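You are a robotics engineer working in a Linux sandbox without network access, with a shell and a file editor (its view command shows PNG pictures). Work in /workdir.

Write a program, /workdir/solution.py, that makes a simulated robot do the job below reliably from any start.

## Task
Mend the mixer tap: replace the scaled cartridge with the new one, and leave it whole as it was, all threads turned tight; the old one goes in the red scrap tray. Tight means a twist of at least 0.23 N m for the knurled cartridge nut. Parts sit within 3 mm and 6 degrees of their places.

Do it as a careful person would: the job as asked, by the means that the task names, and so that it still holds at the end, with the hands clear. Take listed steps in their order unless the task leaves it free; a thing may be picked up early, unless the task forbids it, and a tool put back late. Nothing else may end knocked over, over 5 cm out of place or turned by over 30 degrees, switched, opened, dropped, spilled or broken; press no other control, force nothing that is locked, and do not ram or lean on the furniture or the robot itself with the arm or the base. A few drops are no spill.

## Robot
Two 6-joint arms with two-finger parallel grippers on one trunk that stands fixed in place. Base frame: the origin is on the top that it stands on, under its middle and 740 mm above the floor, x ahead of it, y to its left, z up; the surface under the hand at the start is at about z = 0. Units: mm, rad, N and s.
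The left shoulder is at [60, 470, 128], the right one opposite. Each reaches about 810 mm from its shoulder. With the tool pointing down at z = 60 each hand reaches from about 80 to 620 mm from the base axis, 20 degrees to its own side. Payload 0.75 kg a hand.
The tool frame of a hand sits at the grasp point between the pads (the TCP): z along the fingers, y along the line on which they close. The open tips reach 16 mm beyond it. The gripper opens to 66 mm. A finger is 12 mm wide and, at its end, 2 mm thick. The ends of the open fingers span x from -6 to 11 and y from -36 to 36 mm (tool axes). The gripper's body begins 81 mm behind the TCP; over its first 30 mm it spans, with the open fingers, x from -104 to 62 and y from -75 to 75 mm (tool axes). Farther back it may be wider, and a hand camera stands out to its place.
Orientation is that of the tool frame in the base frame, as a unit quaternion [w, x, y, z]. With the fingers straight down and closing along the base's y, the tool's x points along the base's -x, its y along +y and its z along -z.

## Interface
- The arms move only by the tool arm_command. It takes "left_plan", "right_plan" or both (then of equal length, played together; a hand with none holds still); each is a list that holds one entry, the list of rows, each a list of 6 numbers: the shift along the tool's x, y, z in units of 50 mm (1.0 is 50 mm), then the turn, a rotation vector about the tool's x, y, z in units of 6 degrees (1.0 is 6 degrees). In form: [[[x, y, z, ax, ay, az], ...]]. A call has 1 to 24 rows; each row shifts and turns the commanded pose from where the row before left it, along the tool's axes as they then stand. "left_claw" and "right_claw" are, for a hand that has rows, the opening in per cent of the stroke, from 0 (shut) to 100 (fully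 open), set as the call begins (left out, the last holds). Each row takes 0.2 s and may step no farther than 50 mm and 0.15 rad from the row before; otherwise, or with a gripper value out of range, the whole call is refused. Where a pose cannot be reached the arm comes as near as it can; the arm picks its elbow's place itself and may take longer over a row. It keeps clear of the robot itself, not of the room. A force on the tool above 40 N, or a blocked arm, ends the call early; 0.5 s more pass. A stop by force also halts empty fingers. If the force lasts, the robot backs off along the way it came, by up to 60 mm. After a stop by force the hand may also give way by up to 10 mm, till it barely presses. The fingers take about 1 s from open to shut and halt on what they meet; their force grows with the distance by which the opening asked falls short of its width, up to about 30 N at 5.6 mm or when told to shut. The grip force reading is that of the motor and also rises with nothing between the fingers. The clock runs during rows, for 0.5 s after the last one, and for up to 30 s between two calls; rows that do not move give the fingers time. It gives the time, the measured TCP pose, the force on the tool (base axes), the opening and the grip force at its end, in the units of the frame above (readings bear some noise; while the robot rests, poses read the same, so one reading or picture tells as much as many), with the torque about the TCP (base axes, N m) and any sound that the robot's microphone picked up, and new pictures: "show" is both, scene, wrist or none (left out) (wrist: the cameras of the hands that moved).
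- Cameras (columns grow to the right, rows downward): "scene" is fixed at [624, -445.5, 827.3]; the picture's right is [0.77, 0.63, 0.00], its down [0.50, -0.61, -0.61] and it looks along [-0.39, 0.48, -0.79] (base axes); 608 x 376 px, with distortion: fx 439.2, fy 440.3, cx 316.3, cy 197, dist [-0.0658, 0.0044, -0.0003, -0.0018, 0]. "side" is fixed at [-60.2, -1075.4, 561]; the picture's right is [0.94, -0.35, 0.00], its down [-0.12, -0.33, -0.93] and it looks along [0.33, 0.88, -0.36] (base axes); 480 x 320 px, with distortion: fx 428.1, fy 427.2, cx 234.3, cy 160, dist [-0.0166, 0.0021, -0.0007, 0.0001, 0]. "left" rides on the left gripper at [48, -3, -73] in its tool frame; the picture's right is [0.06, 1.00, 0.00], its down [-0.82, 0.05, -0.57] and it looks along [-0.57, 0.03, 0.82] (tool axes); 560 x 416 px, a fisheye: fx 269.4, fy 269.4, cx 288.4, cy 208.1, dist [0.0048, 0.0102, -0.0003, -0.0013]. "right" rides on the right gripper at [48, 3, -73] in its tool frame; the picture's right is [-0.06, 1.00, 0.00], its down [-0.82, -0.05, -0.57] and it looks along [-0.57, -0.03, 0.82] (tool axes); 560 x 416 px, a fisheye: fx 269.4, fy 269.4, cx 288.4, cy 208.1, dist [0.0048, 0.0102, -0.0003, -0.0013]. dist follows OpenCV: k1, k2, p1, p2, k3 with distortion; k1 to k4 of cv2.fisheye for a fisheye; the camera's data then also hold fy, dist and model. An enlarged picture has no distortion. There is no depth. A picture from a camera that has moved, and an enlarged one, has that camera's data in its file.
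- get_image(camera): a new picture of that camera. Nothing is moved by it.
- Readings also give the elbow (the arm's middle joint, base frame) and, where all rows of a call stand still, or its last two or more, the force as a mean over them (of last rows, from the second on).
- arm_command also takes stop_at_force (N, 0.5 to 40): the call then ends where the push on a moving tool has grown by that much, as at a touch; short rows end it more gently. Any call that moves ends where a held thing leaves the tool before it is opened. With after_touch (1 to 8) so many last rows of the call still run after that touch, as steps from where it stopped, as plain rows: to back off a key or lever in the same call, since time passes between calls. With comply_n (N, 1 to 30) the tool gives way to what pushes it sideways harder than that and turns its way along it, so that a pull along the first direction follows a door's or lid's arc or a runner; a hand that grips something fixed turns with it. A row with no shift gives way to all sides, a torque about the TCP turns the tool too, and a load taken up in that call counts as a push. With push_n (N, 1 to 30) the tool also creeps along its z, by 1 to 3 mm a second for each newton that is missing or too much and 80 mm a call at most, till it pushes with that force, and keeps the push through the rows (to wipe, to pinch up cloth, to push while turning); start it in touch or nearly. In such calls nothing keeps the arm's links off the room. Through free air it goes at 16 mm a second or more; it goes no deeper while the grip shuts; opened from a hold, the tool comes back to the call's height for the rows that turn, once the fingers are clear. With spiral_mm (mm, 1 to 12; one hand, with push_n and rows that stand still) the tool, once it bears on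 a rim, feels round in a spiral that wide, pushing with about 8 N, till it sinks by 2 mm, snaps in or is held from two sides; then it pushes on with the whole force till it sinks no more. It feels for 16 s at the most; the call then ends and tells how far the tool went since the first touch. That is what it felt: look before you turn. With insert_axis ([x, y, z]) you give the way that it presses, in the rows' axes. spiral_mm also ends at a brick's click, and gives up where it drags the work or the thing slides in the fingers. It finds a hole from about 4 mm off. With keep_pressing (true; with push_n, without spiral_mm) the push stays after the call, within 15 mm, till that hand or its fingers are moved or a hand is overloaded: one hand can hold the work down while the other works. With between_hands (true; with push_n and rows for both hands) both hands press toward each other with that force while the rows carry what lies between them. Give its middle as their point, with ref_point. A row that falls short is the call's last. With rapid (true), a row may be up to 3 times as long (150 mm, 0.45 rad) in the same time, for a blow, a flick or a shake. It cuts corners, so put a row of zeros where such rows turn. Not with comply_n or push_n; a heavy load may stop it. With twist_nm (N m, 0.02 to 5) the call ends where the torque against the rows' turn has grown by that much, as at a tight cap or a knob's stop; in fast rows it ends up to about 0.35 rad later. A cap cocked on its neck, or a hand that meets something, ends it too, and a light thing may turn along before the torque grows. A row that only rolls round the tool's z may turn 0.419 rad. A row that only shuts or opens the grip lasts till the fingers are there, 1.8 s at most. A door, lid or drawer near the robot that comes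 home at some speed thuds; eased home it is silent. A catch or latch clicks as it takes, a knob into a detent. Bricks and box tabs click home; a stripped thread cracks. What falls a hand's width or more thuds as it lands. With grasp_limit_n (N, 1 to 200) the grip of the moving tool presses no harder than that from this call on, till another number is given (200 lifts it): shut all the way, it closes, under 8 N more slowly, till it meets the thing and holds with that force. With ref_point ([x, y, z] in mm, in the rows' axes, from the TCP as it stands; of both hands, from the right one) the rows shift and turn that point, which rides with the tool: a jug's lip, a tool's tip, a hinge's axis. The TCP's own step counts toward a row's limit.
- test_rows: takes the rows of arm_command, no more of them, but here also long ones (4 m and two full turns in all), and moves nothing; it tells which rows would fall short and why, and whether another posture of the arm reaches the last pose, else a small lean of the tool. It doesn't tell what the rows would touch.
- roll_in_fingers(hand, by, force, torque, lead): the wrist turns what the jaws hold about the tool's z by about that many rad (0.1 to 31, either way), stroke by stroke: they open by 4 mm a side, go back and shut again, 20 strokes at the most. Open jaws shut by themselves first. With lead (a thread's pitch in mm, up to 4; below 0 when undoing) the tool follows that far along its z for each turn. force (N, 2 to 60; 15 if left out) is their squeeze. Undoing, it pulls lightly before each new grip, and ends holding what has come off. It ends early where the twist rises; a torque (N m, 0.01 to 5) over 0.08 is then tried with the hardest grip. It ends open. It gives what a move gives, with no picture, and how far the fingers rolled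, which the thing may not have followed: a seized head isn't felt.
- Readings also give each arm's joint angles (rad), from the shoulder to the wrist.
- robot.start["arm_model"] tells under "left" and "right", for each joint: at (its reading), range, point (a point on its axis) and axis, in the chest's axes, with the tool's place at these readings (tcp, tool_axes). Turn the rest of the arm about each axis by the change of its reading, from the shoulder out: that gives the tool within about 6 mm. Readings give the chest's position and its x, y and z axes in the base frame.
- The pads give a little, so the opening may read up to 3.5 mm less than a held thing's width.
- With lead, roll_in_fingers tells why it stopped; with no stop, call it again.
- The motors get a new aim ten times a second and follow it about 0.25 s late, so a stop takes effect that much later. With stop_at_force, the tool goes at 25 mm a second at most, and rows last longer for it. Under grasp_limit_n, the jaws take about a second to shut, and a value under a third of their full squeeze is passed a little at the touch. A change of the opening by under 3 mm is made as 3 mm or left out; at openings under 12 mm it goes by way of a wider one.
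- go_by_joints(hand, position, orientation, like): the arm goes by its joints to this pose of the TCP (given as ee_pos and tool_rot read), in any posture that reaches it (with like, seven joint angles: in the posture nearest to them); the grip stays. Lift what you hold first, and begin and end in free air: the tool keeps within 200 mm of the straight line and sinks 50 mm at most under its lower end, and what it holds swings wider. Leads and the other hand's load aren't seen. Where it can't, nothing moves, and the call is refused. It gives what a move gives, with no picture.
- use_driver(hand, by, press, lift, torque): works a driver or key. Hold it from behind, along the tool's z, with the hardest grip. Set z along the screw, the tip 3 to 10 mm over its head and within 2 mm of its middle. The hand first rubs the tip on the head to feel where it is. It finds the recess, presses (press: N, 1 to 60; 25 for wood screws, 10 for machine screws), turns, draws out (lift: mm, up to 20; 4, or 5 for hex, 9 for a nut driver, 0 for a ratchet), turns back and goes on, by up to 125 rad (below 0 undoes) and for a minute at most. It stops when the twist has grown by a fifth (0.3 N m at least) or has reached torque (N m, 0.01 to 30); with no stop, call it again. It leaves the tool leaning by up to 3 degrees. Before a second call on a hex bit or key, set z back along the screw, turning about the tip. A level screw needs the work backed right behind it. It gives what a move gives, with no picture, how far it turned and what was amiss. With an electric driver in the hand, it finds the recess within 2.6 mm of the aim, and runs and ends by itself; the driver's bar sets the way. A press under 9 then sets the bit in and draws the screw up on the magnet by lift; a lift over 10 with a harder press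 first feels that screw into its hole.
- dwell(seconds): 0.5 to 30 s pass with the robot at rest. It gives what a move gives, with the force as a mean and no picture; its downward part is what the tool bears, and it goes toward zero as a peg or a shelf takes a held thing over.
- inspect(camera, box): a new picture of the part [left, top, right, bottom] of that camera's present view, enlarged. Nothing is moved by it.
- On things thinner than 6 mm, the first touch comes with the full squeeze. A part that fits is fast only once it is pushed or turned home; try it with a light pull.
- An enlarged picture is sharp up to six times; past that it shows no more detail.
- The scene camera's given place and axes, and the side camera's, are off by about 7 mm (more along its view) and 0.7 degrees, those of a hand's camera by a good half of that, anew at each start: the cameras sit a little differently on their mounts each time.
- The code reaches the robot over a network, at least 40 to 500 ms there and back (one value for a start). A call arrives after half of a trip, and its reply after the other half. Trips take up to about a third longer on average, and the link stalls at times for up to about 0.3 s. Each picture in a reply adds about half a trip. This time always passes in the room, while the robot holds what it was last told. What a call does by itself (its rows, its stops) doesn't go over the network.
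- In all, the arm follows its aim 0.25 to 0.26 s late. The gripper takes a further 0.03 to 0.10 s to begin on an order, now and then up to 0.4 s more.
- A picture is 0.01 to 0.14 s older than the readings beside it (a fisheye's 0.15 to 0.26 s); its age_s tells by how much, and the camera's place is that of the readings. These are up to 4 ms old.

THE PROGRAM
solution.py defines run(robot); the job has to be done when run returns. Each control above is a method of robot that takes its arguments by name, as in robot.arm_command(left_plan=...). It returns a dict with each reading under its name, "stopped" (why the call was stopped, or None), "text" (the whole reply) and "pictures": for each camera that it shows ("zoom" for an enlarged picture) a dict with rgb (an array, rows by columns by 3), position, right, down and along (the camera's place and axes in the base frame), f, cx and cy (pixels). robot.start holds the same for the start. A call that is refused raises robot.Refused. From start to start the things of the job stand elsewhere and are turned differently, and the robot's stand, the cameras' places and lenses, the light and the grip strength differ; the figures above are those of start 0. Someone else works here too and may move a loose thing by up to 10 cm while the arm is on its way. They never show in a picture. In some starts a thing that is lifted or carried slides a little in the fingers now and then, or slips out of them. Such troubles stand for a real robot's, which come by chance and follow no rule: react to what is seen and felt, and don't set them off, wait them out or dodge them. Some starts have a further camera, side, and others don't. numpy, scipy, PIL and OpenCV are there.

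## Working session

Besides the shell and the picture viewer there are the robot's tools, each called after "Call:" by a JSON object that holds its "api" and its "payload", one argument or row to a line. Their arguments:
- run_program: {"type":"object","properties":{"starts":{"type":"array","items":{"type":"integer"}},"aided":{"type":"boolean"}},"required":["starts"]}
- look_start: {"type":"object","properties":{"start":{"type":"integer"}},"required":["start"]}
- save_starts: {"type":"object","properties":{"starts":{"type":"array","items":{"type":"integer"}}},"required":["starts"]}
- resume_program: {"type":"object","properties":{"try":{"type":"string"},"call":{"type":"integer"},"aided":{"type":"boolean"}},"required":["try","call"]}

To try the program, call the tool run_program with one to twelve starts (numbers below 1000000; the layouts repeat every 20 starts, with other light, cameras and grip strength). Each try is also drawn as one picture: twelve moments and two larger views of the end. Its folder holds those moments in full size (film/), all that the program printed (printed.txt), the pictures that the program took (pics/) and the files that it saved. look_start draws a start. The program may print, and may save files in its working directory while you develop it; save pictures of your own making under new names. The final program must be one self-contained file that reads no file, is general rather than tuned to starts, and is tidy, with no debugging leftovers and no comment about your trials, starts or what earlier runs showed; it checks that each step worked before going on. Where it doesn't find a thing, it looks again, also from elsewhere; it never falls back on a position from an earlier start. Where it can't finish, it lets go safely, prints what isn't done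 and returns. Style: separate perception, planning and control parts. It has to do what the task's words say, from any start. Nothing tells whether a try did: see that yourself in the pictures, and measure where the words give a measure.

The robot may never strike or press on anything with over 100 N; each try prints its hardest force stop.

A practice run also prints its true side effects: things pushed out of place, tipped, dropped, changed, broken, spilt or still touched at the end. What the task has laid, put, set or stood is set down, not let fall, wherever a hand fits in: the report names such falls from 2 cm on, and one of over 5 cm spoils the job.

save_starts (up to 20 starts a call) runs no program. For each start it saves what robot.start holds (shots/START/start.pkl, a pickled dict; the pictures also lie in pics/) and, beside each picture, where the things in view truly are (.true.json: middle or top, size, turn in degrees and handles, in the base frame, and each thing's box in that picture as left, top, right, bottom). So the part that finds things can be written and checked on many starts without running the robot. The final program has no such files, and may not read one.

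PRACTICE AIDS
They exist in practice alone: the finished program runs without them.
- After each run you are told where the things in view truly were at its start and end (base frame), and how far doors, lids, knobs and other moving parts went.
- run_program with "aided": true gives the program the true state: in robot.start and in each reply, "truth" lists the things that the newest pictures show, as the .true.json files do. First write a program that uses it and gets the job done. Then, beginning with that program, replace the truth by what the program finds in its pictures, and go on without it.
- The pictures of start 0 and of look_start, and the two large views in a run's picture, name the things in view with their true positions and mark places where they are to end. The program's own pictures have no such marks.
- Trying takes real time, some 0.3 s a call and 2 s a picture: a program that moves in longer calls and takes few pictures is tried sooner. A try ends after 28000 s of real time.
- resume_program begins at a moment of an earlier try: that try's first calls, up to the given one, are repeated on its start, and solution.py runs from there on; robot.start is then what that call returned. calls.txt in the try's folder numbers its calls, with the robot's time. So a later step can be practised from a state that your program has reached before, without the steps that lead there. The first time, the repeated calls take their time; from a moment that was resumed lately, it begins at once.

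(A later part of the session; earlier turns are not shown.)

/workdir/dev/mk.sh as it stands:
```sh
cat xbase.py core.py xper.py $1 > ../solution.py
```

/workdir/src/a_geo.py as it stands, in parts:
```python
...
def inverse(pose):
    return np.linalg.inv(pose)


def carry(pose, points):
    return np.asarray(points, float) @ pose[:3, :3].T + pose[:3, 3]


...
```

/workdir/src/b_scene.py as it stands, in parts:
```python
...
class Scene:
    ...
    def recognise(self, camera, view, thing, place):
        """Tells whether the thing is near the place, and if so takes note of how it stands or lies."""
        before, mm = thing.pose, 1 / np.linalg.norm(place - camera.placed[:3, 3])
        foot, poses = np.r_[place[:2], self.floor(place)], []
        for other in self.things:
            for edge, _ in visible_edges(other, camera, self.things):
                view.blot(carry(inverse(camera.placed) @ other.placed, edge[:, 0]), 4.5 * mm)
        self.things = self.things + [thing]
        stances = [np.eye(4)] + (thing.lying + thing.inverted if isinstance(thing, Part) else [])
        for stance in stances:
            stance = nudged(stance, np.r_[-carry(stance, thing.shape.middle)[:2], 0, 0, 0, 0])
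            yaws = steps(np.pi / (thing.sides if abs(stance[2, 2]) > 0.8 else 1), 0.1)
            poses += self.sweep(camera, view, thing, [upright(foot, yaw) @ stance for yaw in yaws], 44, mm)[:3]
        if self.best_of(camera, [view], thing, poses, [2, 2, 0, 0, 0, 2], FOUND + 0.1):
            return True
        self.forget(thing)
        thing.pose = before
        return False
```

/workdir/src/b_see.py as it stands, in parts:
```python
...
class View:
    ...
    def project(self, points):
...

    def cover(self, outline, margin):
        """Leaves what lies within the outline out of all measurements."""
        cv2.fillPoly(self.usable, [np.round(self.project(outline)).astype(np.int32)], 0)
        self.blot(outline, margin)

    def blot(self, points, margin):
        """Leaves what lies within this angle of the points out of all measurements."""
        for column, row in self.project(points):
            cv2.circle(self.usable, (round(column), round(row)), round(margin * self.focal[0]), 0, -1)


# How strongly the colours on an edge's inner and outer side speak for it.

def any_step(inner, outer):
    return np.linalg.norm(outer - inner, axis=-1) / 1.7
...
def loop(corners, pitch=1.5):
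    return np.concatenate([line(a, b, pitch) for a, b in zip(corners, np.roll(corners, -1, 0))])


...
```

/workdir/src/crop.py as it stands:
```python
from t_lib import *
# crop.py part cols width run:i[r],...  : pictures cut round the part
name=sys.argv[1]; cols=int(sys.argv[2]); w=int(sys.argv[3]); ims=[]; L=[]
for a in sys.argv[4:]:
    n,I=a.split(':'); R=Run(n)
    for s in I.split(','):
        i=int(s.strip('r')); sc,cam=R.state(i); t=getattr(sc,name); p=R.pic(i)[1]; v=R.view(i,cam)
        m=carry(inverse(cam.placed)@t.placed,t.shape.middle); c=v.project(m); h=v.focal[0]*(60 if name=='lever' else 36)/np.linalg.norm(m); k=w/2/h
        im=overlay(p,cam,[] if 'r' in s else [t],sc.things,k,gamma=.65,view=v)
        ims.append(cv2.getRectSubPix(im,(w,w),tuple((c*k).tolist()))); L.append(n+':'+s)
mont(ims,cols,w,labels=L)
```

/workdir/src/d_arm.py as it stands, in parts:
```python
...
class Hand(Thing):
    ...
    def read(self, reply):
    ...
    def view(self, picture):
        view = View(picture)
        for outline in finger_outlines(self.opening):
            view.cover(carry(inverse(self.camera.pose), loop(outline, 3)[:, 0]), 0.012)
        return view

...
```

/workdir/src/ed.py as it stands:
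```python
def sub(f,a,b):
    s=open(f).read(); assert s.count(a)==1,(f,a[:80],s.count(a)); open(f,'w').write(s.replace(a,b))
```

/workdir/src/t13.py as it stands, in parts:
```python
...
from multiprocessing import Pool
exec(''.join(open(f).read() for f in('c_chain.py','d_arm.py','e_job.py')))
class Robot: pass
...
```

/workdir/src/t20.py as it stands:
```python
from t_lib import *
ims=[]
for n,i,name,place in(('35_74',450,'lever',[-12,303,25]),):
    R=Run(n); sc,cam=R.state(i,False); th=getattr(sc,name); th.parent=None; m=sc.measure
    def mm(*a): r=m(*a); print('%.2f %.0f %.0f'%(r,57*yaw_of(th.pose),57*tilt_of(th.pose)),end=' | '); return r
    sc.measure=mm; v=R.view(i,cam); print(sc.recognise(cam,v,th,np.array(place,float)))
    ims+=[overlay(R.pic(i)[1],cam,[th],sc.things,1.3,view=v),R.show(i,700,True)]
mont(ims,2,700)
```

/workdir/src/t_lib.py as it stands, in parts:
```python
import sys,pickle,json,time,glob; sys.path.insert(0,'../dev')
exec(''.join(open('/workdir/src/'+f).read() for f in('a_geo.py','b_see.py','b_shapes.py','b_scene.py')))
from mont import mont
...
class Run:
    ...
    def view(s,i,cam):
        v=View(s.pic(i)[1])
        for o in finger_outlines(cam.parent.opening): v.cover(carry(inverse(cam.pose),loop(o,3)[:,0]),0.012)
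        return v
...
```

```bash
cd /workdir/src; python3 - <<'E'
from ed import sub
s=open('b_see.py').read(); a=s.index("    def cover(self"); b=s.index('\n\n# How strongly')
open('b_see.py','w').write(s[:a]+'''    def cover(self, outlines, margin):
        """Leaves what lies within the outlines, or within this angle of them, out of all measurements."""
        corners = list(np.round(self.project(outlines)).astype(np.int32))
        cv2.fillPoly(self.usable, corners, 0)
        cv2.polylines(self.usable, corners, True, 0, int(2 * margin * self.focal[0]) + 1)
'''+s[b:])
sub('b_scene.py','view.blot(carry(inverse(camera.placed) @ other.placed, edge[:, 0]), 4.5 * mm)','view.cover(carry(inverse(camera.placed) @ other.placed, edge), 5 * mm)')
sub('d_arm.py','loop(outline, 3)[:, 0]), 0.012)','loop(outline, 3)[None, :, 0]), 0.012)')
sub('t_lib.py','loop(o,3)[:,0]','loop(o,3)[None,:,0]')
E
python3 t20.py; python3 t18.py lever,new,old; python3 t9.py all
```

```text
0.88 -11 0 | 0.66 6 0 | 0.88 -11 0 | 0.24 175 90 | 0.22 -7 90 | 0.32 -1 90 | 0.33 -169 90 | 0.24 18 90 | 0.36 -33 90 | 0.39 0 179 | 0.45 0 179 | 0.40 0 179 | True
lever board 33 old [0.   0.66 0.78] new [0.01 0.69 0.8 ]  change [0.03 0.17] [  0.01 119.89] ['35_74:445', '35_74:455', '35_76:432']
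lever hand 32 old [0.2  0.61 0.77] new [0.3  0.66 0.77]  change [0.26 6.28] [ 0.3 28.5] ['35_74:474', '35_74:471', '35_82:31']
lever tap 52 old [0.67 0.72 0.81] new [0.69 0.73 0.81] z [-0.84 -0.36  0.01  1.1   1.57] xy [0.45 1.09 1.97] tilt [0.38 0.66 0.92] change [0.11 0.97] [0.18 1.34] ['35_80:500', '35_82:475', '35_82:16']
new cartridge board 22 old [0.82 0.84 0.86] new [0.82 0.84 0.86]  change [0.01 0.05] [0.17 6.41] ['35_72:227', '35_75:237', '35_74:238']
new cartridge hand 20 old [0.54 0.73 0.84] new [0.54 0.74 0.84]  change [0. 0.] [0. 0.] ['35_80:253', '35_80:257', '35_74:254']
new cartridge tap 10 old [0.78 0.8  0.84] new [0.78 0.81 0.85] z [-1.05 -0.82  0.07  0.4   0.9 ] xy [0.42 0.65 0.67] tilt [0.63 1.09 1.36] change [0.02 0.06] [0.09 0.59] ['35_82:268', '35_75:270', '35_74:271']
old cartridge board 10 old [0.71 0.76 0.81] new [0.68 0.75 0.81]  change [0.03 0.14] [0.41 3.96] ['35_77:218', '35_73:224', '35_72:221']
old cartridge hand 10 old [0.69 0.74 0.81] new [0.71 0.74 0.81]  change [0.11 0.91] [0.04 1.51] ['35_73:212', '35_80:219', '35_74:216']
old cartridge tap 20 old [0.65 0.68 0.77] new [0.65 0.67 0.77] z [-0.66 -0.57  0.16  0.83  1.36] xy [0.44 1.33 1.8 ] tilt [0.89 1.25 1.46] change [0.01 0.58] [0.14 1.  ] ['35_73:191', '35_73:195', '35_72:188']
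33_43 75 cover 90 rank -1 True 43 43 81 43 38 90 [-1.  3.  1.] 1.6 BAD
33_43 79 cover 90 rank -1 False 49 39 30 41 46 0 [ -31. -137.   92.] 1.8 BAD
33_50 74 cover 151 rank 0 True 47 47 50 56 63 180 [ 2. -5. -7.] 1.7 BAD
33_50 78 cover 151 rank 0 True 59 44 56 44 69 180 [ 0. -6. -7.] 1.7 BAD
33_46 75 cover 180 rank -1 True 28 65 71 49 25 90 [ 6. -2.  7.] 1.6 BAD
33_46 79 cover 180 rank -1 True 19 50 61 56 44 90 [11. -6.  7.] 1.7 BAD
33_45 37 lever 90 rank 0 False 32 34 33 53 53 55 42 51 27 41 33 46 0 [ -74. -257.  131.] 5.8 BAD
33_45 41 lever 90 rank 0 False 26 33 31 50 49 46 33 26 36 39 34 41 0 [ -74. -257.  131.] 5.9 BAD
33_50 35 lever 90 rank 0 False 24 19 28 55 32 30 39 39 47 28 20 26 0 [-48. -77. 112.] 5.8 BAD
33_50 39 lever 90 rank 0 True 27 28 34 38 45 34 67 62 63 47 38 38 90 [ -4.  -6. -19.] 5.6 BAD
33_41 243 new c 95 rank 0 True 53 51 52 56 56 65 90 [ -3. -15.  -8.] 1.9 BAD
98 ranks [ 4 90  3  1] min best 0.61 cpu 6.2
```

```bash
cd /workdir/src; cp ../v/a.png ../v/b.png; python3 crop.py new 4 400 35_80:253,253r,257,257r; python3 -c "
import cv2,numpy as np
a=cv2.imread('../v/a.png'); b=cv2.imread('../v/b.png'); b=cv2.resize(b,None,fx=1600/b.shape[1],fy=1600/b.shape[1]); cv2.imwrite('../v/a.png',np.vstack([b[:,:1600],a[:,:1600]]))"
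```

```text
(no output)
```

View /workdir/v/a.png

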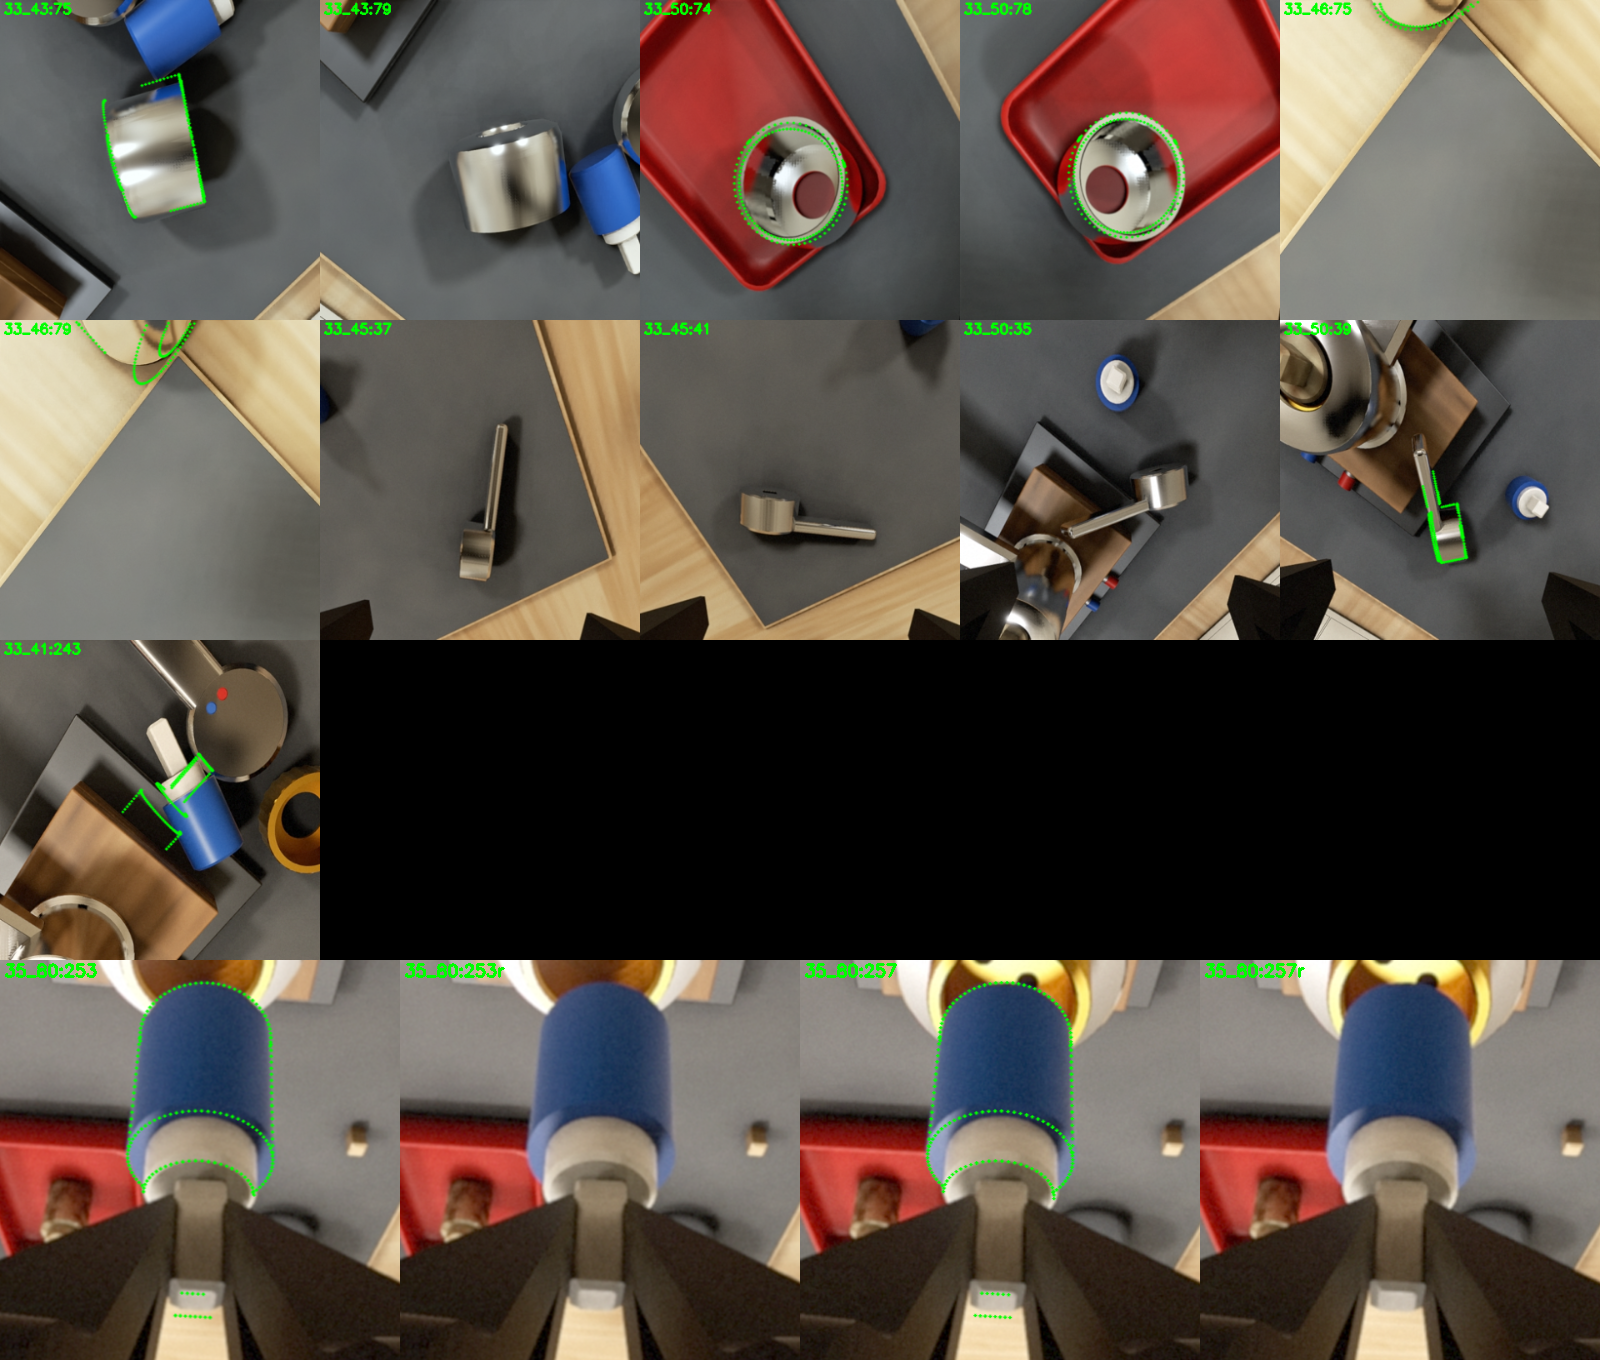

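```bash
cd /workdir/src; wc -l *.py; cat mk.sh; cat dbg.py
```

```text
   101 a_geo.py
   174 b_scene.py
   267 b_see.py
    79 b_shapes.py
   196 c_chain.py
    11 crop.py
   192 d_arm.py
    80 dbg.py
   474 e_job.py
     2 ed.py
     8 fo.py
    16 k1.py
    12 rep.py
     8 sh.py
     8 t1.py
    12 t10.py
    13 t11.py
     6 t12.py
    22 t13.py
     9 t14.py
    11 t15.py
    12 t16.py
    26 t17.py
    24 t18.py
     9 t19.py
    15 t2.py
     8 t20.py
    14 t3.py
    13 t4.py
    10 t5.py
     9 t6.py
    21 t7.py
    12 t8.py
    36 t9.py
    46 t_lib.py
     8 tr.py
    25 x1.py
    21 x2.py
    28 x3.py
    14 x4.py
    28 x5.py
  2080 total
cd /workdir/src; cat a_geo.py b_see.py b_shapes.py b_scene.py c_chain.py d_arm.py e_job.py $@ > ../solution.py; python3 -c "import ast;ast.parse(open('../solution.py').read())"


import pickle, time, traceback, functools
np.set_printoptions(precision=1,suppress=True,linewidth=220)
LOG=[]; EV=[]; DEPTH=[0]; JOB=[None]; T0=time.time()
def pack(r):
    r=dict(r)
    if r.get('pictures'): r['pictures']={c:dict(p,rgb=cv2.imencode('.png',np.asarray(p['rgb']))[1]) for c,p in r['pictures'].items()}
    return r
def state():
    j=JOB[0]
    if j is None: return None
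    s=j.scene; S={t.name:(t.pose.copy(),t.parent and t.parent.name) for t in s.things}
    for h in j.hands: S[h.name]=(h.pose.copy(),h.camera.pose,h.opening)
    return S
class Spy:
    def __init__(s,robot): s._r=robot; s.start=robot.start; s.Refused=robot.Refused; LOG.append(('start',{},pack(robot.start),None))
    def __getattr__(s,name):
        def f(**k):
            st=state(); r=getattr(s._r,name)(**k); LOG.append((name,k,pack(r),st))
            x=extra(r) if name=='arm_command' else []
            if x: ev('  !! '+' | '.join(x)[:260])
            return r
        return f
def extra(r): return [l for l in r['text'].split('\n') if l and not l.startswith(('stops so far','left_','right_','chest','clock','left joints','right joints','truth'))]
def ev(t): EV.append((len(LOG)-1,'  '*DEPTH[0]+t,state()))
def short(a):
    if isinstance(a,Thing): return a.name
    if isinstance(a,np.ndarray) and a.shape==(4,4): return '%s'%a[:3,3]
    if isinstance(a,(list,tuple,np.ndarray,View,Scene,Job)): return ''
    return '%.3g'%a if isinstance(a,float) else str(a)
def where(t): P=t.placed; return '%s y%.0f t%.1f'%(P[:3,3],57.3*yaw_of(P),57.3*tilt_of(P))
def trace(cls,name,after=None,head=True):
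    f=getattr(cls,name)
    @functools.wraps(f)
    def g(self,*a,**k):
        t=name+'('+','.join(x for x in map(short,a) if x)+')'
        if head: ev(t); DEPTH[0]+=1
        try: r=f(self,*a,**k)
        finally: DEPTH[0]-=head
        if after: ev(('= ' if head else t+' ')+after(self,r,*a,**k))
        return r
    setattr(cls,name,g)
for n in 'survey pick insert move approach unscrew tighten grip_nut press_home recover stand_up seek seek_on_tap'.split():
    if hasattr(Job,n): trace(Job,n)
trace(Job,'travel',lambda s,r,h,g,*a,**k:'miss %s q %s'%(gap(g,h.pose)*[1,1,1,57,57,57],np.array2string(h.joints,precision=2)),False)
trace(Hand,'set_fingers',lambda s,r,*a:'-> %.1f at %s'%(s.opening,s.pose[:3,3]),False)
trace(Hand,'press',lambda s,r,*a,**k:'%s %s'%(k,where(s.load or s)),False)
trace(Hand,'roll',lambda s,r,*a,**k:'q6 %.3f Tz %.2f at %s'%(s.joints[5],s.twist,s.pose[:3,3]),False)
trace(Hand,'bear',lambda s,r,*a:'%s F%.0f'%(s.pose[:3,3],s.push),False)
trace(Hand,'tug',lambda s,r,*a:'%s'%(s.pose[:3,3]),False)
trace(Scene,'follow_tap',lambda s,r,*a:where(s.tap))
trace(Scene,'recognise',lambda s,r,c,v,t,p:'%s %s'%(p,r),False)
_measure=Scene.measure
def measure(s,c,v,t,*a,**k):
    p=t.pose; r=_measure(s,c,v,t,*a,**k); ev('measure %s %.2f %s d%s'%(t.name,r,where(t),gap(t.pose,p)*[1,1,1,57,57,57])+(' inhand %s'%carry(t.pose,t.hold*UP) if isinstance(t.parent,Hand) else '')); return r
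Scene.measure=measure
_locate=Scene.locate
def locate(s,c,v,*a,**k):
    p=c.parent.pose; r=_locate(s,c,v,*a,**k); ev('locate %s b %.2f/%d t %.2f/%d d%s tap %s %.1f'%('W' if v[0].fisheye else 'z',*r[s.board],*r[s.tap],gap(c.parent.pose,p)*[1,1,1,57,57,57],s.tap.pose[:2,3],57.3*yaw_of(s.tap.pose))); return r
Scene.locate=locate
_creep,_follow,TRACK=Hand.creep,Hand.follow,[]
def follow(s,*a,**k): r=_follow(s,*a,**k); TRACK.append(((s.load or s).placed,s.push)); return r
def creep(s,goal,*a,**k):
    TRACK[:]=[((s.load or s).placed,s.push)]; r='exc'
    try: r=_creep(s,goal,*a,**k); return r
    finally: ev('creep %s %s: '%(goal[:3,3],r)+' '.join('%.1f/%.0f/%.1f%s'%(np.hypot(*g[:2]),-g[2],57*np.linalg.norm(g[3:]),'[F%.0f]'%f if abs(f)>9 else '') for g,f in((gap(goal,p),f) for p,f in TRACK)))
Hand.creep,Hand.follow=creep,follow
_init=Job.__init__
def init(s,robot): _init(s,robot); JOB[0]=s
Job.__init__=init
_print=print
def print(*a): ev('PRINT '+' '.join(map(str,a))); _print(len(LOG)-1,*a)
_run=run
def run(robot):
    try: _run(Spy(robot))
    except Exception: print(traceback.format_exc()[-1500:])
    finally:
        open('trace.txt','w').write('\n'.join('%d %s'%e[:2] for e in EV)+'\n'); pickle.dump((LOG,EV),open('log.pkl','wb'))
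        _print('calls',len(LOG),'pics',sum(1 for l in LOG if l[2].get('pictures')),'clock',[l[2]['clock'] for l in LOG if 'clock' in l[2]][-1],'real %.0f cpu %.0f'%(time.time()-T0,time.process_time()))
```

```bash
cd /workdir/src; cat e_job.py
```

```text
# ----------------------------------------------------------------------------------------------------------------------
# Control: the job
# ----------------------------------------------------------------------------------------------------------------------

STANDING = [3, 3, 0, 0, 0, 2]
MOUNTED = [1, 1, 2, 0.02, 0.02, 0.05]
THREADED = [0.3, 0.3, 1.5, 0, 0, 0]
HELD = [1.5, 0.5, 1.5, 0.01, 0.04, 0.02]
THREAD, STROKE, TIGHT = 19.0, 5.4, 0.40


class Job:
    """wound is the angle by which the nut is turned onto its thread, which is THREAD long."""

    def __init__(self, robot):
        self.robot, self.scene, self.hands = robot, Scene(), []
        self.wound, self.tugs = THREAD, 0

    # Looking

    def locate_hands(self, reply, board):
        """Makes hands that take the board to be at this pose, and scores how well their own pictures agree with that."""
        scene, score = Scene(), 0
        hands = [Hand(self.robot, side, inverse(board), reply) for side in ("left", "right")]
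        for hand in hands:
            hand.camera.pose, reading = find_mount(hand.lens, hand.camera.pose, hand.opening), hand.pose
            if hand.camera.pose is None:
                return 0, hands
            found = scene.locate_anew(hand.camera, hand.view(reply["pictures"][hand.side]))
            score += found[scene.board][1] + found[scene.tap][1] - 4 * np.linalg.norm(gap(hand.pose, reading)[:3])
            hand.learn(True)
        return score, hands

    def survey(self):
        """Finds the board and where the hands truly are. For a further try the hands turn their cameras another way."""
        reply = self.robot.start
        for swing in (0, 4, -8, 12, -16):
            if swing:
                rows = [[[0, 0, 0, 0, 0, int(np.sign(swing))]] * abs(swing) + [[0] * 6] * 3]
                reply = self.robot.arm_command(left_plan=rows, right_plan=rows, show="both")
            boards = [find_board(View(picture)) for picture in reply["pictures"].values()]
            tries = [self.locate_hands(reply, board) for board in boards if board is not None]
            score, hands = max(tries + [(0, [])], key=lambda entry: entry[0])
            if score > 250:
                self.hands = hands
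                return
        raise Fatal("the cameras do not show the tap on its board")

    def look(self, hand, focus=None, wide=True):
        """Takes pictures, an enlarged one if there is a thing to focus on, and corrects the hand's pose by them."""
        hand.settle()
        scene, views = self.scene, [hand.wide_view()] if wide else []
        if focus:
            views.append(hand.close_view(carry(focus.placed, 20 * UP), 100 if focus is scene.tray else 70))
        found = scene.locate(hand.camera, views, 3 if wide else 1.5)
        if wide and found[scene.board][0] < 0.6:
            found = scene.locate_anew(hand.camera, views[0])
        share, count = found[scene.tap]
        if wide and share < 0.6 and count > 100 * share and scene.follow_tap(hand.camera, views[0]):
            found = scene.locate(hand.camera, views)
        hand.learn(wide and found[scene.board][1] > 60)
        return views

    def sees(self, hand, thing, spread, wide=False):
        """Measures the thing anew; tells whether it is about where it was thought to be."""
        share = self.scene.measure(hand.camera, self.look(hand, thing, wide), thing, spread)
        hand.learn(False)
        return share >= FOUND or not wide and self.sees(hand, thing, spread, True)

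    def check_load(self, hand, wide=False):
        """Measures how the load sits in the fingers, also if it has slid or swung in them."""
        part = hand.load
        if not self.sees(hand, part, HELD if part.sides != 4 else HELD[:5] + [0], wide):
            swings = [frame(turn([0, angle, 0]), PADS) @ frame(position=-PADS) @ part.pose for angle in steps(0.5, 0.125)]
            if not self.scene.best_of(hand.camera, self.look(hand, part), part, swings, [4, 0.5, 4, 0.01, 0.06, 0]):
                raise Trouble(f"the {part.name} has shifted in the fingers")
            hand.learn(False)

    def seek(self, hand, thing):
        view = self.look(hand)[0]
        return any(self.scene.recognise(hand.camera, hand.close_view(place, 75 if thing.sides > 2 else 120), thing, place)
                   for place in self.scene.likely_places(hand.camera, view, thing))

    def seek_on_tap(self, hand, part):
        """Tells whether the part lies on the tap, straight or askew."""
        scene, before = self.scene, part.pose
        self.travel(hand, hand.over(scene.tap.pose[:3, 3], 215, 0.35))
        part.attach(scene.tap)
        part.pose = upright((part.seat + part.entry) / 2 * UP, yaw_of(part.pose))
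        scene.things.append(part)
        poses = [nudged(part.pose, tilt) for tilt in grid(about_x=steps(0.2, 0.2), about_y=steps(0.2, 0.2))]
        if scene.best_of(hand.camera, self.look(hand, part), part, poses, [2, 2, 6, 0.08, 0.08, 0.2]):
            return True
        scene.forget(part)
        part.pose = before
        return False

    def find(self, thing):
        """Searches for a thing whose place is not known, first from where the hands are and then from elsewhere."""
        scene = self.scene
        if thing in scene.things:
            return
        hands = sorted(self.hands, key=lambda hand: hand.parked)
        near_tap = thing.pose[2, 3] > 60 and np.hypot(*gap(thing.pose, scene.tap.pose)[:2]) < 30
        if near_tap and self.seek_on_tap(hands[0], thing):
            return
        if any(self.seek(hand, thing) for hand in hands if not hand.parked and hand.pose[2, 3] > 170):
            return
        last = thing.pose[:3, 3]
        for point in [last] + sorted(grid([-190, -60, 70], [-250, -100, 100, 250])[:, :3], key=lambda p: np.linalg.norm(p - last)):
            hand = self.hand_near(point)
            self.travel(hand, plan_view(hand, point), 66 if hand.load is None else None)
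            if self.seek(hand, thing):
                return
        raise Fatal(f"the {thing.name} is nowhere to be seen")

    # Moving

    def hand_near(self, point):
        """The hand that reaches over the point with the less stretched arm."""
        def stretch(hand):
            joints, miss = hand.chain.solve(hand.over(point, 160))
            return miss / 50 - joints[2]

        return min(self.hands, key=stretch)

    def park(self, hand):
        if not hand.parked:
            shoulder = hand.chain.points[0]
            goal = pointing_down([shoulder[0] + 330, shoulder[1] - 40 * np.sign(shoulder[1]), 240])
            hand.follow(plan_path(self.scene, hand, goal))
            hand.parked = True

    def travel(self, hand, goal, opening=None):
        for other in self.hands:
            if other is not hand:
                self.park(other)
        hand.parked = False
        stopped = hand.follow(plan_path(self.scene, hand, goal), opening)
        if stopped:
            raise Trouble(f"the {hand.name} was stopped on its way: {stopped}")

    def back_off(self, hand):
        """Raises the hand till its fingers, and what they hold, are clear of what stands around."""
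        others, rise = [thing for thing in self.scene.things if thing is not hand.load], max(0, 80 - hand.pose[2, 3])
        while rise < 120 and clearance(carry(raised(hand.pose, rise), hand.outline()), others) < 20:
            rise += 5
        if rise:
            hand.creep(raised((hand.load or hand).placed, rise), 12)

    # Handling parts

    def approach(self, hand, part, grip):
        """Brings the open fingers round the part."""
        planned, spread = resting(part) @ grip, MOUNTED if part.parent is self.scene.tap else STANDING
        self.travel(hand, raised(planned, lift_from(part, part.parent, self.scene)), opening_for(part))
        for wide, height, pace, tolerance in ((True, 18, 20, 3), (False, 0, 6, 1.0)):
            if not self.sees(hand, part, spread, wide):
                self.scene.forget(part)
                raise Trouble(f"the {part.name} is not where it was")
            goal = resting(part) @ grip
            if np.abs(gap(goal, planned) / np.repeat([12, 0.4], 3)).max() > 1:
                raise Trouble(f"the {part.name} has moved")
            if not hand.creep(raised(goal, height), pace, tolerance):
                raise Trouble(f"the fingers were held up on their way round the {part.name}")

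    def pick(self, part, places):
        """Takes the part with a grip that suits one of the places, and lifts it clear; gives the hand."""
        scene, plan = self.scene, plan_grip(self.scene, self.hands, part, places)
        if plan is None:
            scene.forget(part)
            raise Trouble(f"no hand can take the {part.name} from where it is")
        hand, grip = plan
        self.approach(hand, part, grip)
        hand.set_fingers(0)
        if abs(hand.opening - part.width) > 2:
            raise Trouble(f"the fingers did not close squarely on the {part.name}")
        holder, start = part.parent, part.placed
        part.attach(hand)
        hand.load = part
        for each in self.hands:
            each.heard = ""
        if part.sides == 4:  # the pads turn a square stem square to themselves
            part.pose = frame(grip[:3, :3].T, carry(part.pose, part.hold * UP) * [1, 0, 1] - part.hold * grip[2, :3])
        if holder is scene.tap and not self.loosen(hand, start):
            hand.creep(start, 6)
            self.let_go(hand, holder)
            raise Trouble(f"the {part.name} does not come free")
        if not hand.creep(raised(start, lift_from(part, holder, scene)), 10 if holder is scene.tap else 30):
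            raise Trouble(f"the {part.name} was held up as it was lifted")
        return hand

    def loosen(self, hand, start):
        """Starts the load off the tap; tells whether it comes. A lever that is snapped on needs a tug."""
        if hand.load is not self.scene.lever:
            return hand.creep(raised(start, 6), 4)
        hand.bear(6)
        if hand.load.placed[2, 3] > start[2, 3] + 4:
            return True
        self.tugs += 1
        hand.tug(min(25 + 25 * self.tugs, 120))
        return "pop" in hand.heard or hand.push > -16

    def let_go(self, hand, holder):
        part, hand.load = hand.load, None
        part.attach(holder if holder is self.scene.tap else None)
        hand.set_fingers(opening_for(part))

    def bring_over(self, hand, places):
        """Carries the load to above the best of the places; gives that place."""
        scene, part = self.scene, hand.load
        holder, pose = plan_place(scene, hand, part, inverse(part.pose), places)[1]
        self.travel(hand, raised(holder.placed @ pose, lift_from(part, holder, scene)) @ inverse(part.pose))
        return holder, pose

    def set_down(self, hand, holder, pose):
        """Lowers the load to its place, lets it go and takes the hand away."""
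        lift = lift_from(hand.load, holder, self.scene)
        if holder is self.scene.tap:
            self.insert(hand, pose)
        else:
            hand.creep(raised(holder.placed @ pose, 14), 25)
            hand.creep(raised(holder.placed @ pose, -0.5), 6)
        self.let_go(hand, holder)
        hand.creep(raised(hand.pose, 18), 9)
        hand.creep(raised(hand.pose, lift - 18), 40)

    def insert(self, hand, pose):
        """Lowers the held part onto the tap, feeling for the way in if it meets a rim."""
        part, tap = hand.load, self.scene.tap

        def goal(height):
            return tap.placed @ raised(pose, height - part.seat)

        for again in (False, True):
            hand.creep(goal(part.entry + 10), 8)
            self.check_load(hand, again)
            hand.creep(goal(part.entry + 3), 3, 0.6)
            if not hand.creep(goal(part.rest + 0.5), 3) and part.placed[2, 3] > part.rest + 2.5:
                hand.press(6, spiral_mm=3)
            if part.placed[2, 3] < part.rest + 3.5:
                return
        raise Trouble(f"the {part.name} does not go into its place")

    def move(self, part, places):
        """Takes the part to the best of the places, each a holder and a pose in its frame, and sees that it is there."""
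        scene, hand = self.scene, self.pick(part, places)
        holder, pose = self.bring_over(hand, places)
        if holder is scene.tray and not self.sees(hand, holder, STANDING, wide=True):
            scene.forget(holder)
            self.find(holder)
            holder, pose = self.bring_over(hand, places)
            self.sees(hand, holder, STANDING, wide=True)
        self.check_load(hand, wide=holder is not scene.tray)
        self.set_down(hand, holder, pose)
        if not self.sees(hand, part, MOUNTED if holder is scene.tap else STANDING):
            scene.forget(part)
            raise Trouble(f"the {part.name} is not where it was put")

    def stand_up(self, part):
        """Sets a part that has fallen over upright again, by way of its side if that cannot be done in one go."""
        self.find(part)
        for _ in range(3):
            if part.stands:
                return
            upright_spots, lying_spots = (plan_spots(self.scene, self.hands, part, turned(stances), 110)
                                          for stances in ([np.eye(4)], part.lying))
            self.move(part, upright_spots if plan_grip(self.scene, self.hands, part, upright_spots) else lying_spots)
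        if not part.stands:
            raise Trouble(f"the {part.name} still lies on its side")

    # Turning the nut

    def see_nut(self, hand):
        nut = self.scene.nut
        nut.pose = upright(np.interp(self.wound, [0, THREAD], [nut.rest, nut.seat]) * UP)
        if not self.sees(hand, nut, THREADED, wide=True):
            raise Trouble("the nut is not to be seen on the tap")

    def over_nut(self):
        """Brings the nearer hand over the nut, with its fingers straight down."""
        scene, hand = self.scene, self.hand_near(self.scene.tap.pose[:3, 3])
        self.travel(hand, hand.over(scene.tap.pose[:3, 3], 200, 0.2), 66)
        self.see_nut(hand)
        self.travel(hand, hand.over(scene.tap.pose[:3, 3], 160))
        return hand

    def grip_nut(self, hand, wrist, offset):
        """Grips the nut anew with the last joint at this angle, the nut's axis offset mm from that of the joint."""
        nut = self.scene.nut
        if hand.opening < 50:
            hand.set_fingers(54)
        hand.roll(wrist - hand.wrist, 0.4)
        self.see_nut(hand)
        heading = yaw_of(hand.pose @ inverse(pointing_down((0, 0, 0))))
        hand.creep(upright(nut.placed[:3, 3]) @ grip_on(nut, heading, 0, np.array([offset, 0, PADS[2]])), 6, 0.6)
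        hand.set_fingers(0)
        if abs(hand.opening - nut.width) > 2:
            raise Trouble("the fingers did not close on the nut")

    def turn_nut(self, hand, angle, pace, **options):
        before = hand.wrist
        stopped = hand.roll(angle, pace, **options)
        self.wound -= hand.wrist - before
        return stopped

    def leave_nut(self, hand):
        hand.set_fingers(66)
        hand.roll(-hand.wrist, 0.4)
        hand.creep(raised(hand.pose, 25), 15)

    def unscrew(self):
        hand = self.over_nut()
        if self.wound > THREAD - 0.3:
            self.grip_nut(hand, -0.2, PADS[0])
            self.turn_nut(hand, 0.4, 0.05)
        for _ in range(max(1, int(np.ceil((self.wound + 2) / STROKE)))):
            self.grip_nut(hand, -STROKE / 2, 0.5)
            self.turn_nut(hand, STROKE, 0.25)
        self.leave_nut(hand)
        self.scene.nut.pose = upright(self.scene.nut.rest * UP)

    def run_down(self, hand):
        """Turns the nut on till it meets resistance, slowly near the end of its thread."""
        for _ in range(6):
            self.grip_nut(hand, STROKE / 2, 0.5)
            brisk = np.clip(THREAD - 1.3 - self.wound, 0, STROKE)
            if self.turn_nut(hand, -brisk, 0.12, twist_nm=0.15) or self.turn_nut(hand, brisk - STROKE, 0.03, twist_nm=0.12):
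                return
        raise Trouble("the nut does not take on its thread")

    # The steps

    def take_off(self, part):
        scene = self.scene
        self.find(part)
        if part.parent is scene.tap:
            if part is scene.nut:
                self.unscrew()
            self.move(part, plan_spots(scene, self.hands, part, turned([np.eye(4)], part.turns)))

    def scrap(self):
        scene = self.scene
        self.find(scene.tray)
        self.find(scene.old)
        if not scene.in_tray(carry(scene.old.placed, 20 * UP)):
            stances = turned([np.eye(4)] if scene.old.stands else scene.old.lying)
            self.move(scene.old, [(scene.tray, raised(stance, TRAY_FLOOR)) for stance in stances])

    def put_on(self, part):
        self.stand_up(part)
        self.move(part, [(self.scene.tap, upright(part.seat * UP, yaw)) for yaw in part.turns])
        if not part.sits():
            raise Trouble(f"the {part.name} does not sit in its place")
        part.pose = upright(part.rest * UP, yaw_of(part.pose))
        if part is self.scene.nut:
            self.wound = 0.0

    def tighten(self):
        """Tightens the nut till the wrist reads TIGHT, which leaves room for the friction in that reading."""
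        nut, twists = self.scene.nut, [0.0]
        if nut.parent is not self.scene.tap:
            self.put_on(nut)
        hand = self.over_nut()
        self.run_down(hand)
        self.grip_nut(hand, 0.3, PADS[0])
        while len(twists) < 24 and np.mean(twists[-2:]) < TIGHT - 0.02 * sum(twist > 0.3 for twist in twists):
            self.turn_nut(hand, -0.025, 0.025)
            twists.append(hand.twist)
        self.leave_nut(hand)
        if max(twists) < 0.3:
            raise Trouble("the nut is not tight yet")
        if not self.sees(hand, nut, THREADED) or nut.pose[2, 3] > nut.seat + 2:
            self.take_off(nut)
            raise Trouble("the nut had jammed above its seat")
        nut.pose = upright(nut.seat * UP)

    def press_home(self):
        """Presses on the lever's hub with the fingertips till it snaps onto the stem."""
        scene, lever, hand = self.scene, self.scene.lever, self.hand_near(self.scene.tap.pose[:3, 3])

        def over_hub(height, lean):
            tips = frame(position=[9 if lean else 4, 0, 16.5])
            return hand.over(scene.tap.pose[:3, 3], lever.seat + lever.height + height, lean) @ inverse(tips)

        def snapped():
            return any("snap" in each.heard for each in self.hands)

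        if lever.parent is not scene.tap or not lever.sits():
            self.put_on(lever)
        if snapped():
            return
        lean = min(np.radians([0, 4, 8]), key=lambda lean: hand.chain.strain([over_hub(8, lean)]) + 60 * lean)
        self.travel(hand, over_hub(25, 2 * lean), 66)
        self.sees(hand, lever, MOUNTED, wide=True)
        hand.set_fingers(14)
        hand.creep(over_hub(3, lean), 8, 1.0)
        for force in range(6, 30, 2):
            if hand.bear(-force) or snapped():
                break
        hand.bear(0)
        hand.creep(over_hub(25, 2 * lean), 15)
        hand.set_fingers(66)
        if not self.sees(hand, lever, MOUNTED):
            scene.forget(lever)
        if not snapped():
            raise Trouble("the lever has not snapped home")

    # The course of the job

    def recover(self):
        """Brings the hands into free air, and sets down on the board what they still hold."""
        for hand in self.hands:
            if hand.load and hand.opening < hand.load.width - 4:
                self.scene.forget(hand.load)
                hand.load = None
            if not hand.parked:
                if not hand.load:
                    hand.set_fingers(min(66, hand.opening + 25))
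                self.back_off(hand)
        for hand in self.hands:
            if hand.load:
                part = hand.load
                stances = turned([np.eye(4)] + part.lying * (not part.stands))
                self.set_down(hand, *self.bring_over(hand, plan_spots(self.scene, [hand], part, stances)))
                self.scene.forget(part)

    def attempt(self, step, *arguments):
        for again in range(6):
            try:
                if again:
                    self.recover()
                return step(*arguments)
            except Trouble as trouble:
                print("Trouble:", trouble)
        raise Fatal("too many tries")

    def withdraw(self):
        self.recover()
        for hand in self.hands:
            self.park(hand)

    def run(self):
        scene = self.scene
        plan = [("finding the tap", self.survey),
                ("finding the scrap tray", self.find, scene.tray),
                ("finding the new cartridge", self.find, scene.new),
                ("taking the lever off", self.take_off, scene.lever),
                ("taking the cover off", self.take_off, scene.cover),
                ("taking the nut off", self.take_off, scene.nut),
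                ("scrapping the old cartridge", self.scrap),
                ("fitting the new cartridge", self.put_on, scene.new),
                ("putting the nut on", self.put_on, scene.nut),
                ("tightening the nut", self.tighten),
                ("putting the cover on", self.put_on, scene.cover),
                ("putting the lever on", self.put_on, scene.lever),
                ("pressing the lever home", self.press_home)]
        try:
            while plan:
                self.attempt(*plan[0][1:])
                plan.pop(0)
            print("The tap is mended.")
        except Fatal as reason:
            print(f"Giving up: {reason}. Not done:", ", ".join(step[0] for step in plan))
        try:
            self.attempt(self.withdraw)
        except Fatal:
            print("The hands could not be withdrawn.")


def run(robot):
    Job(robot).run()
```

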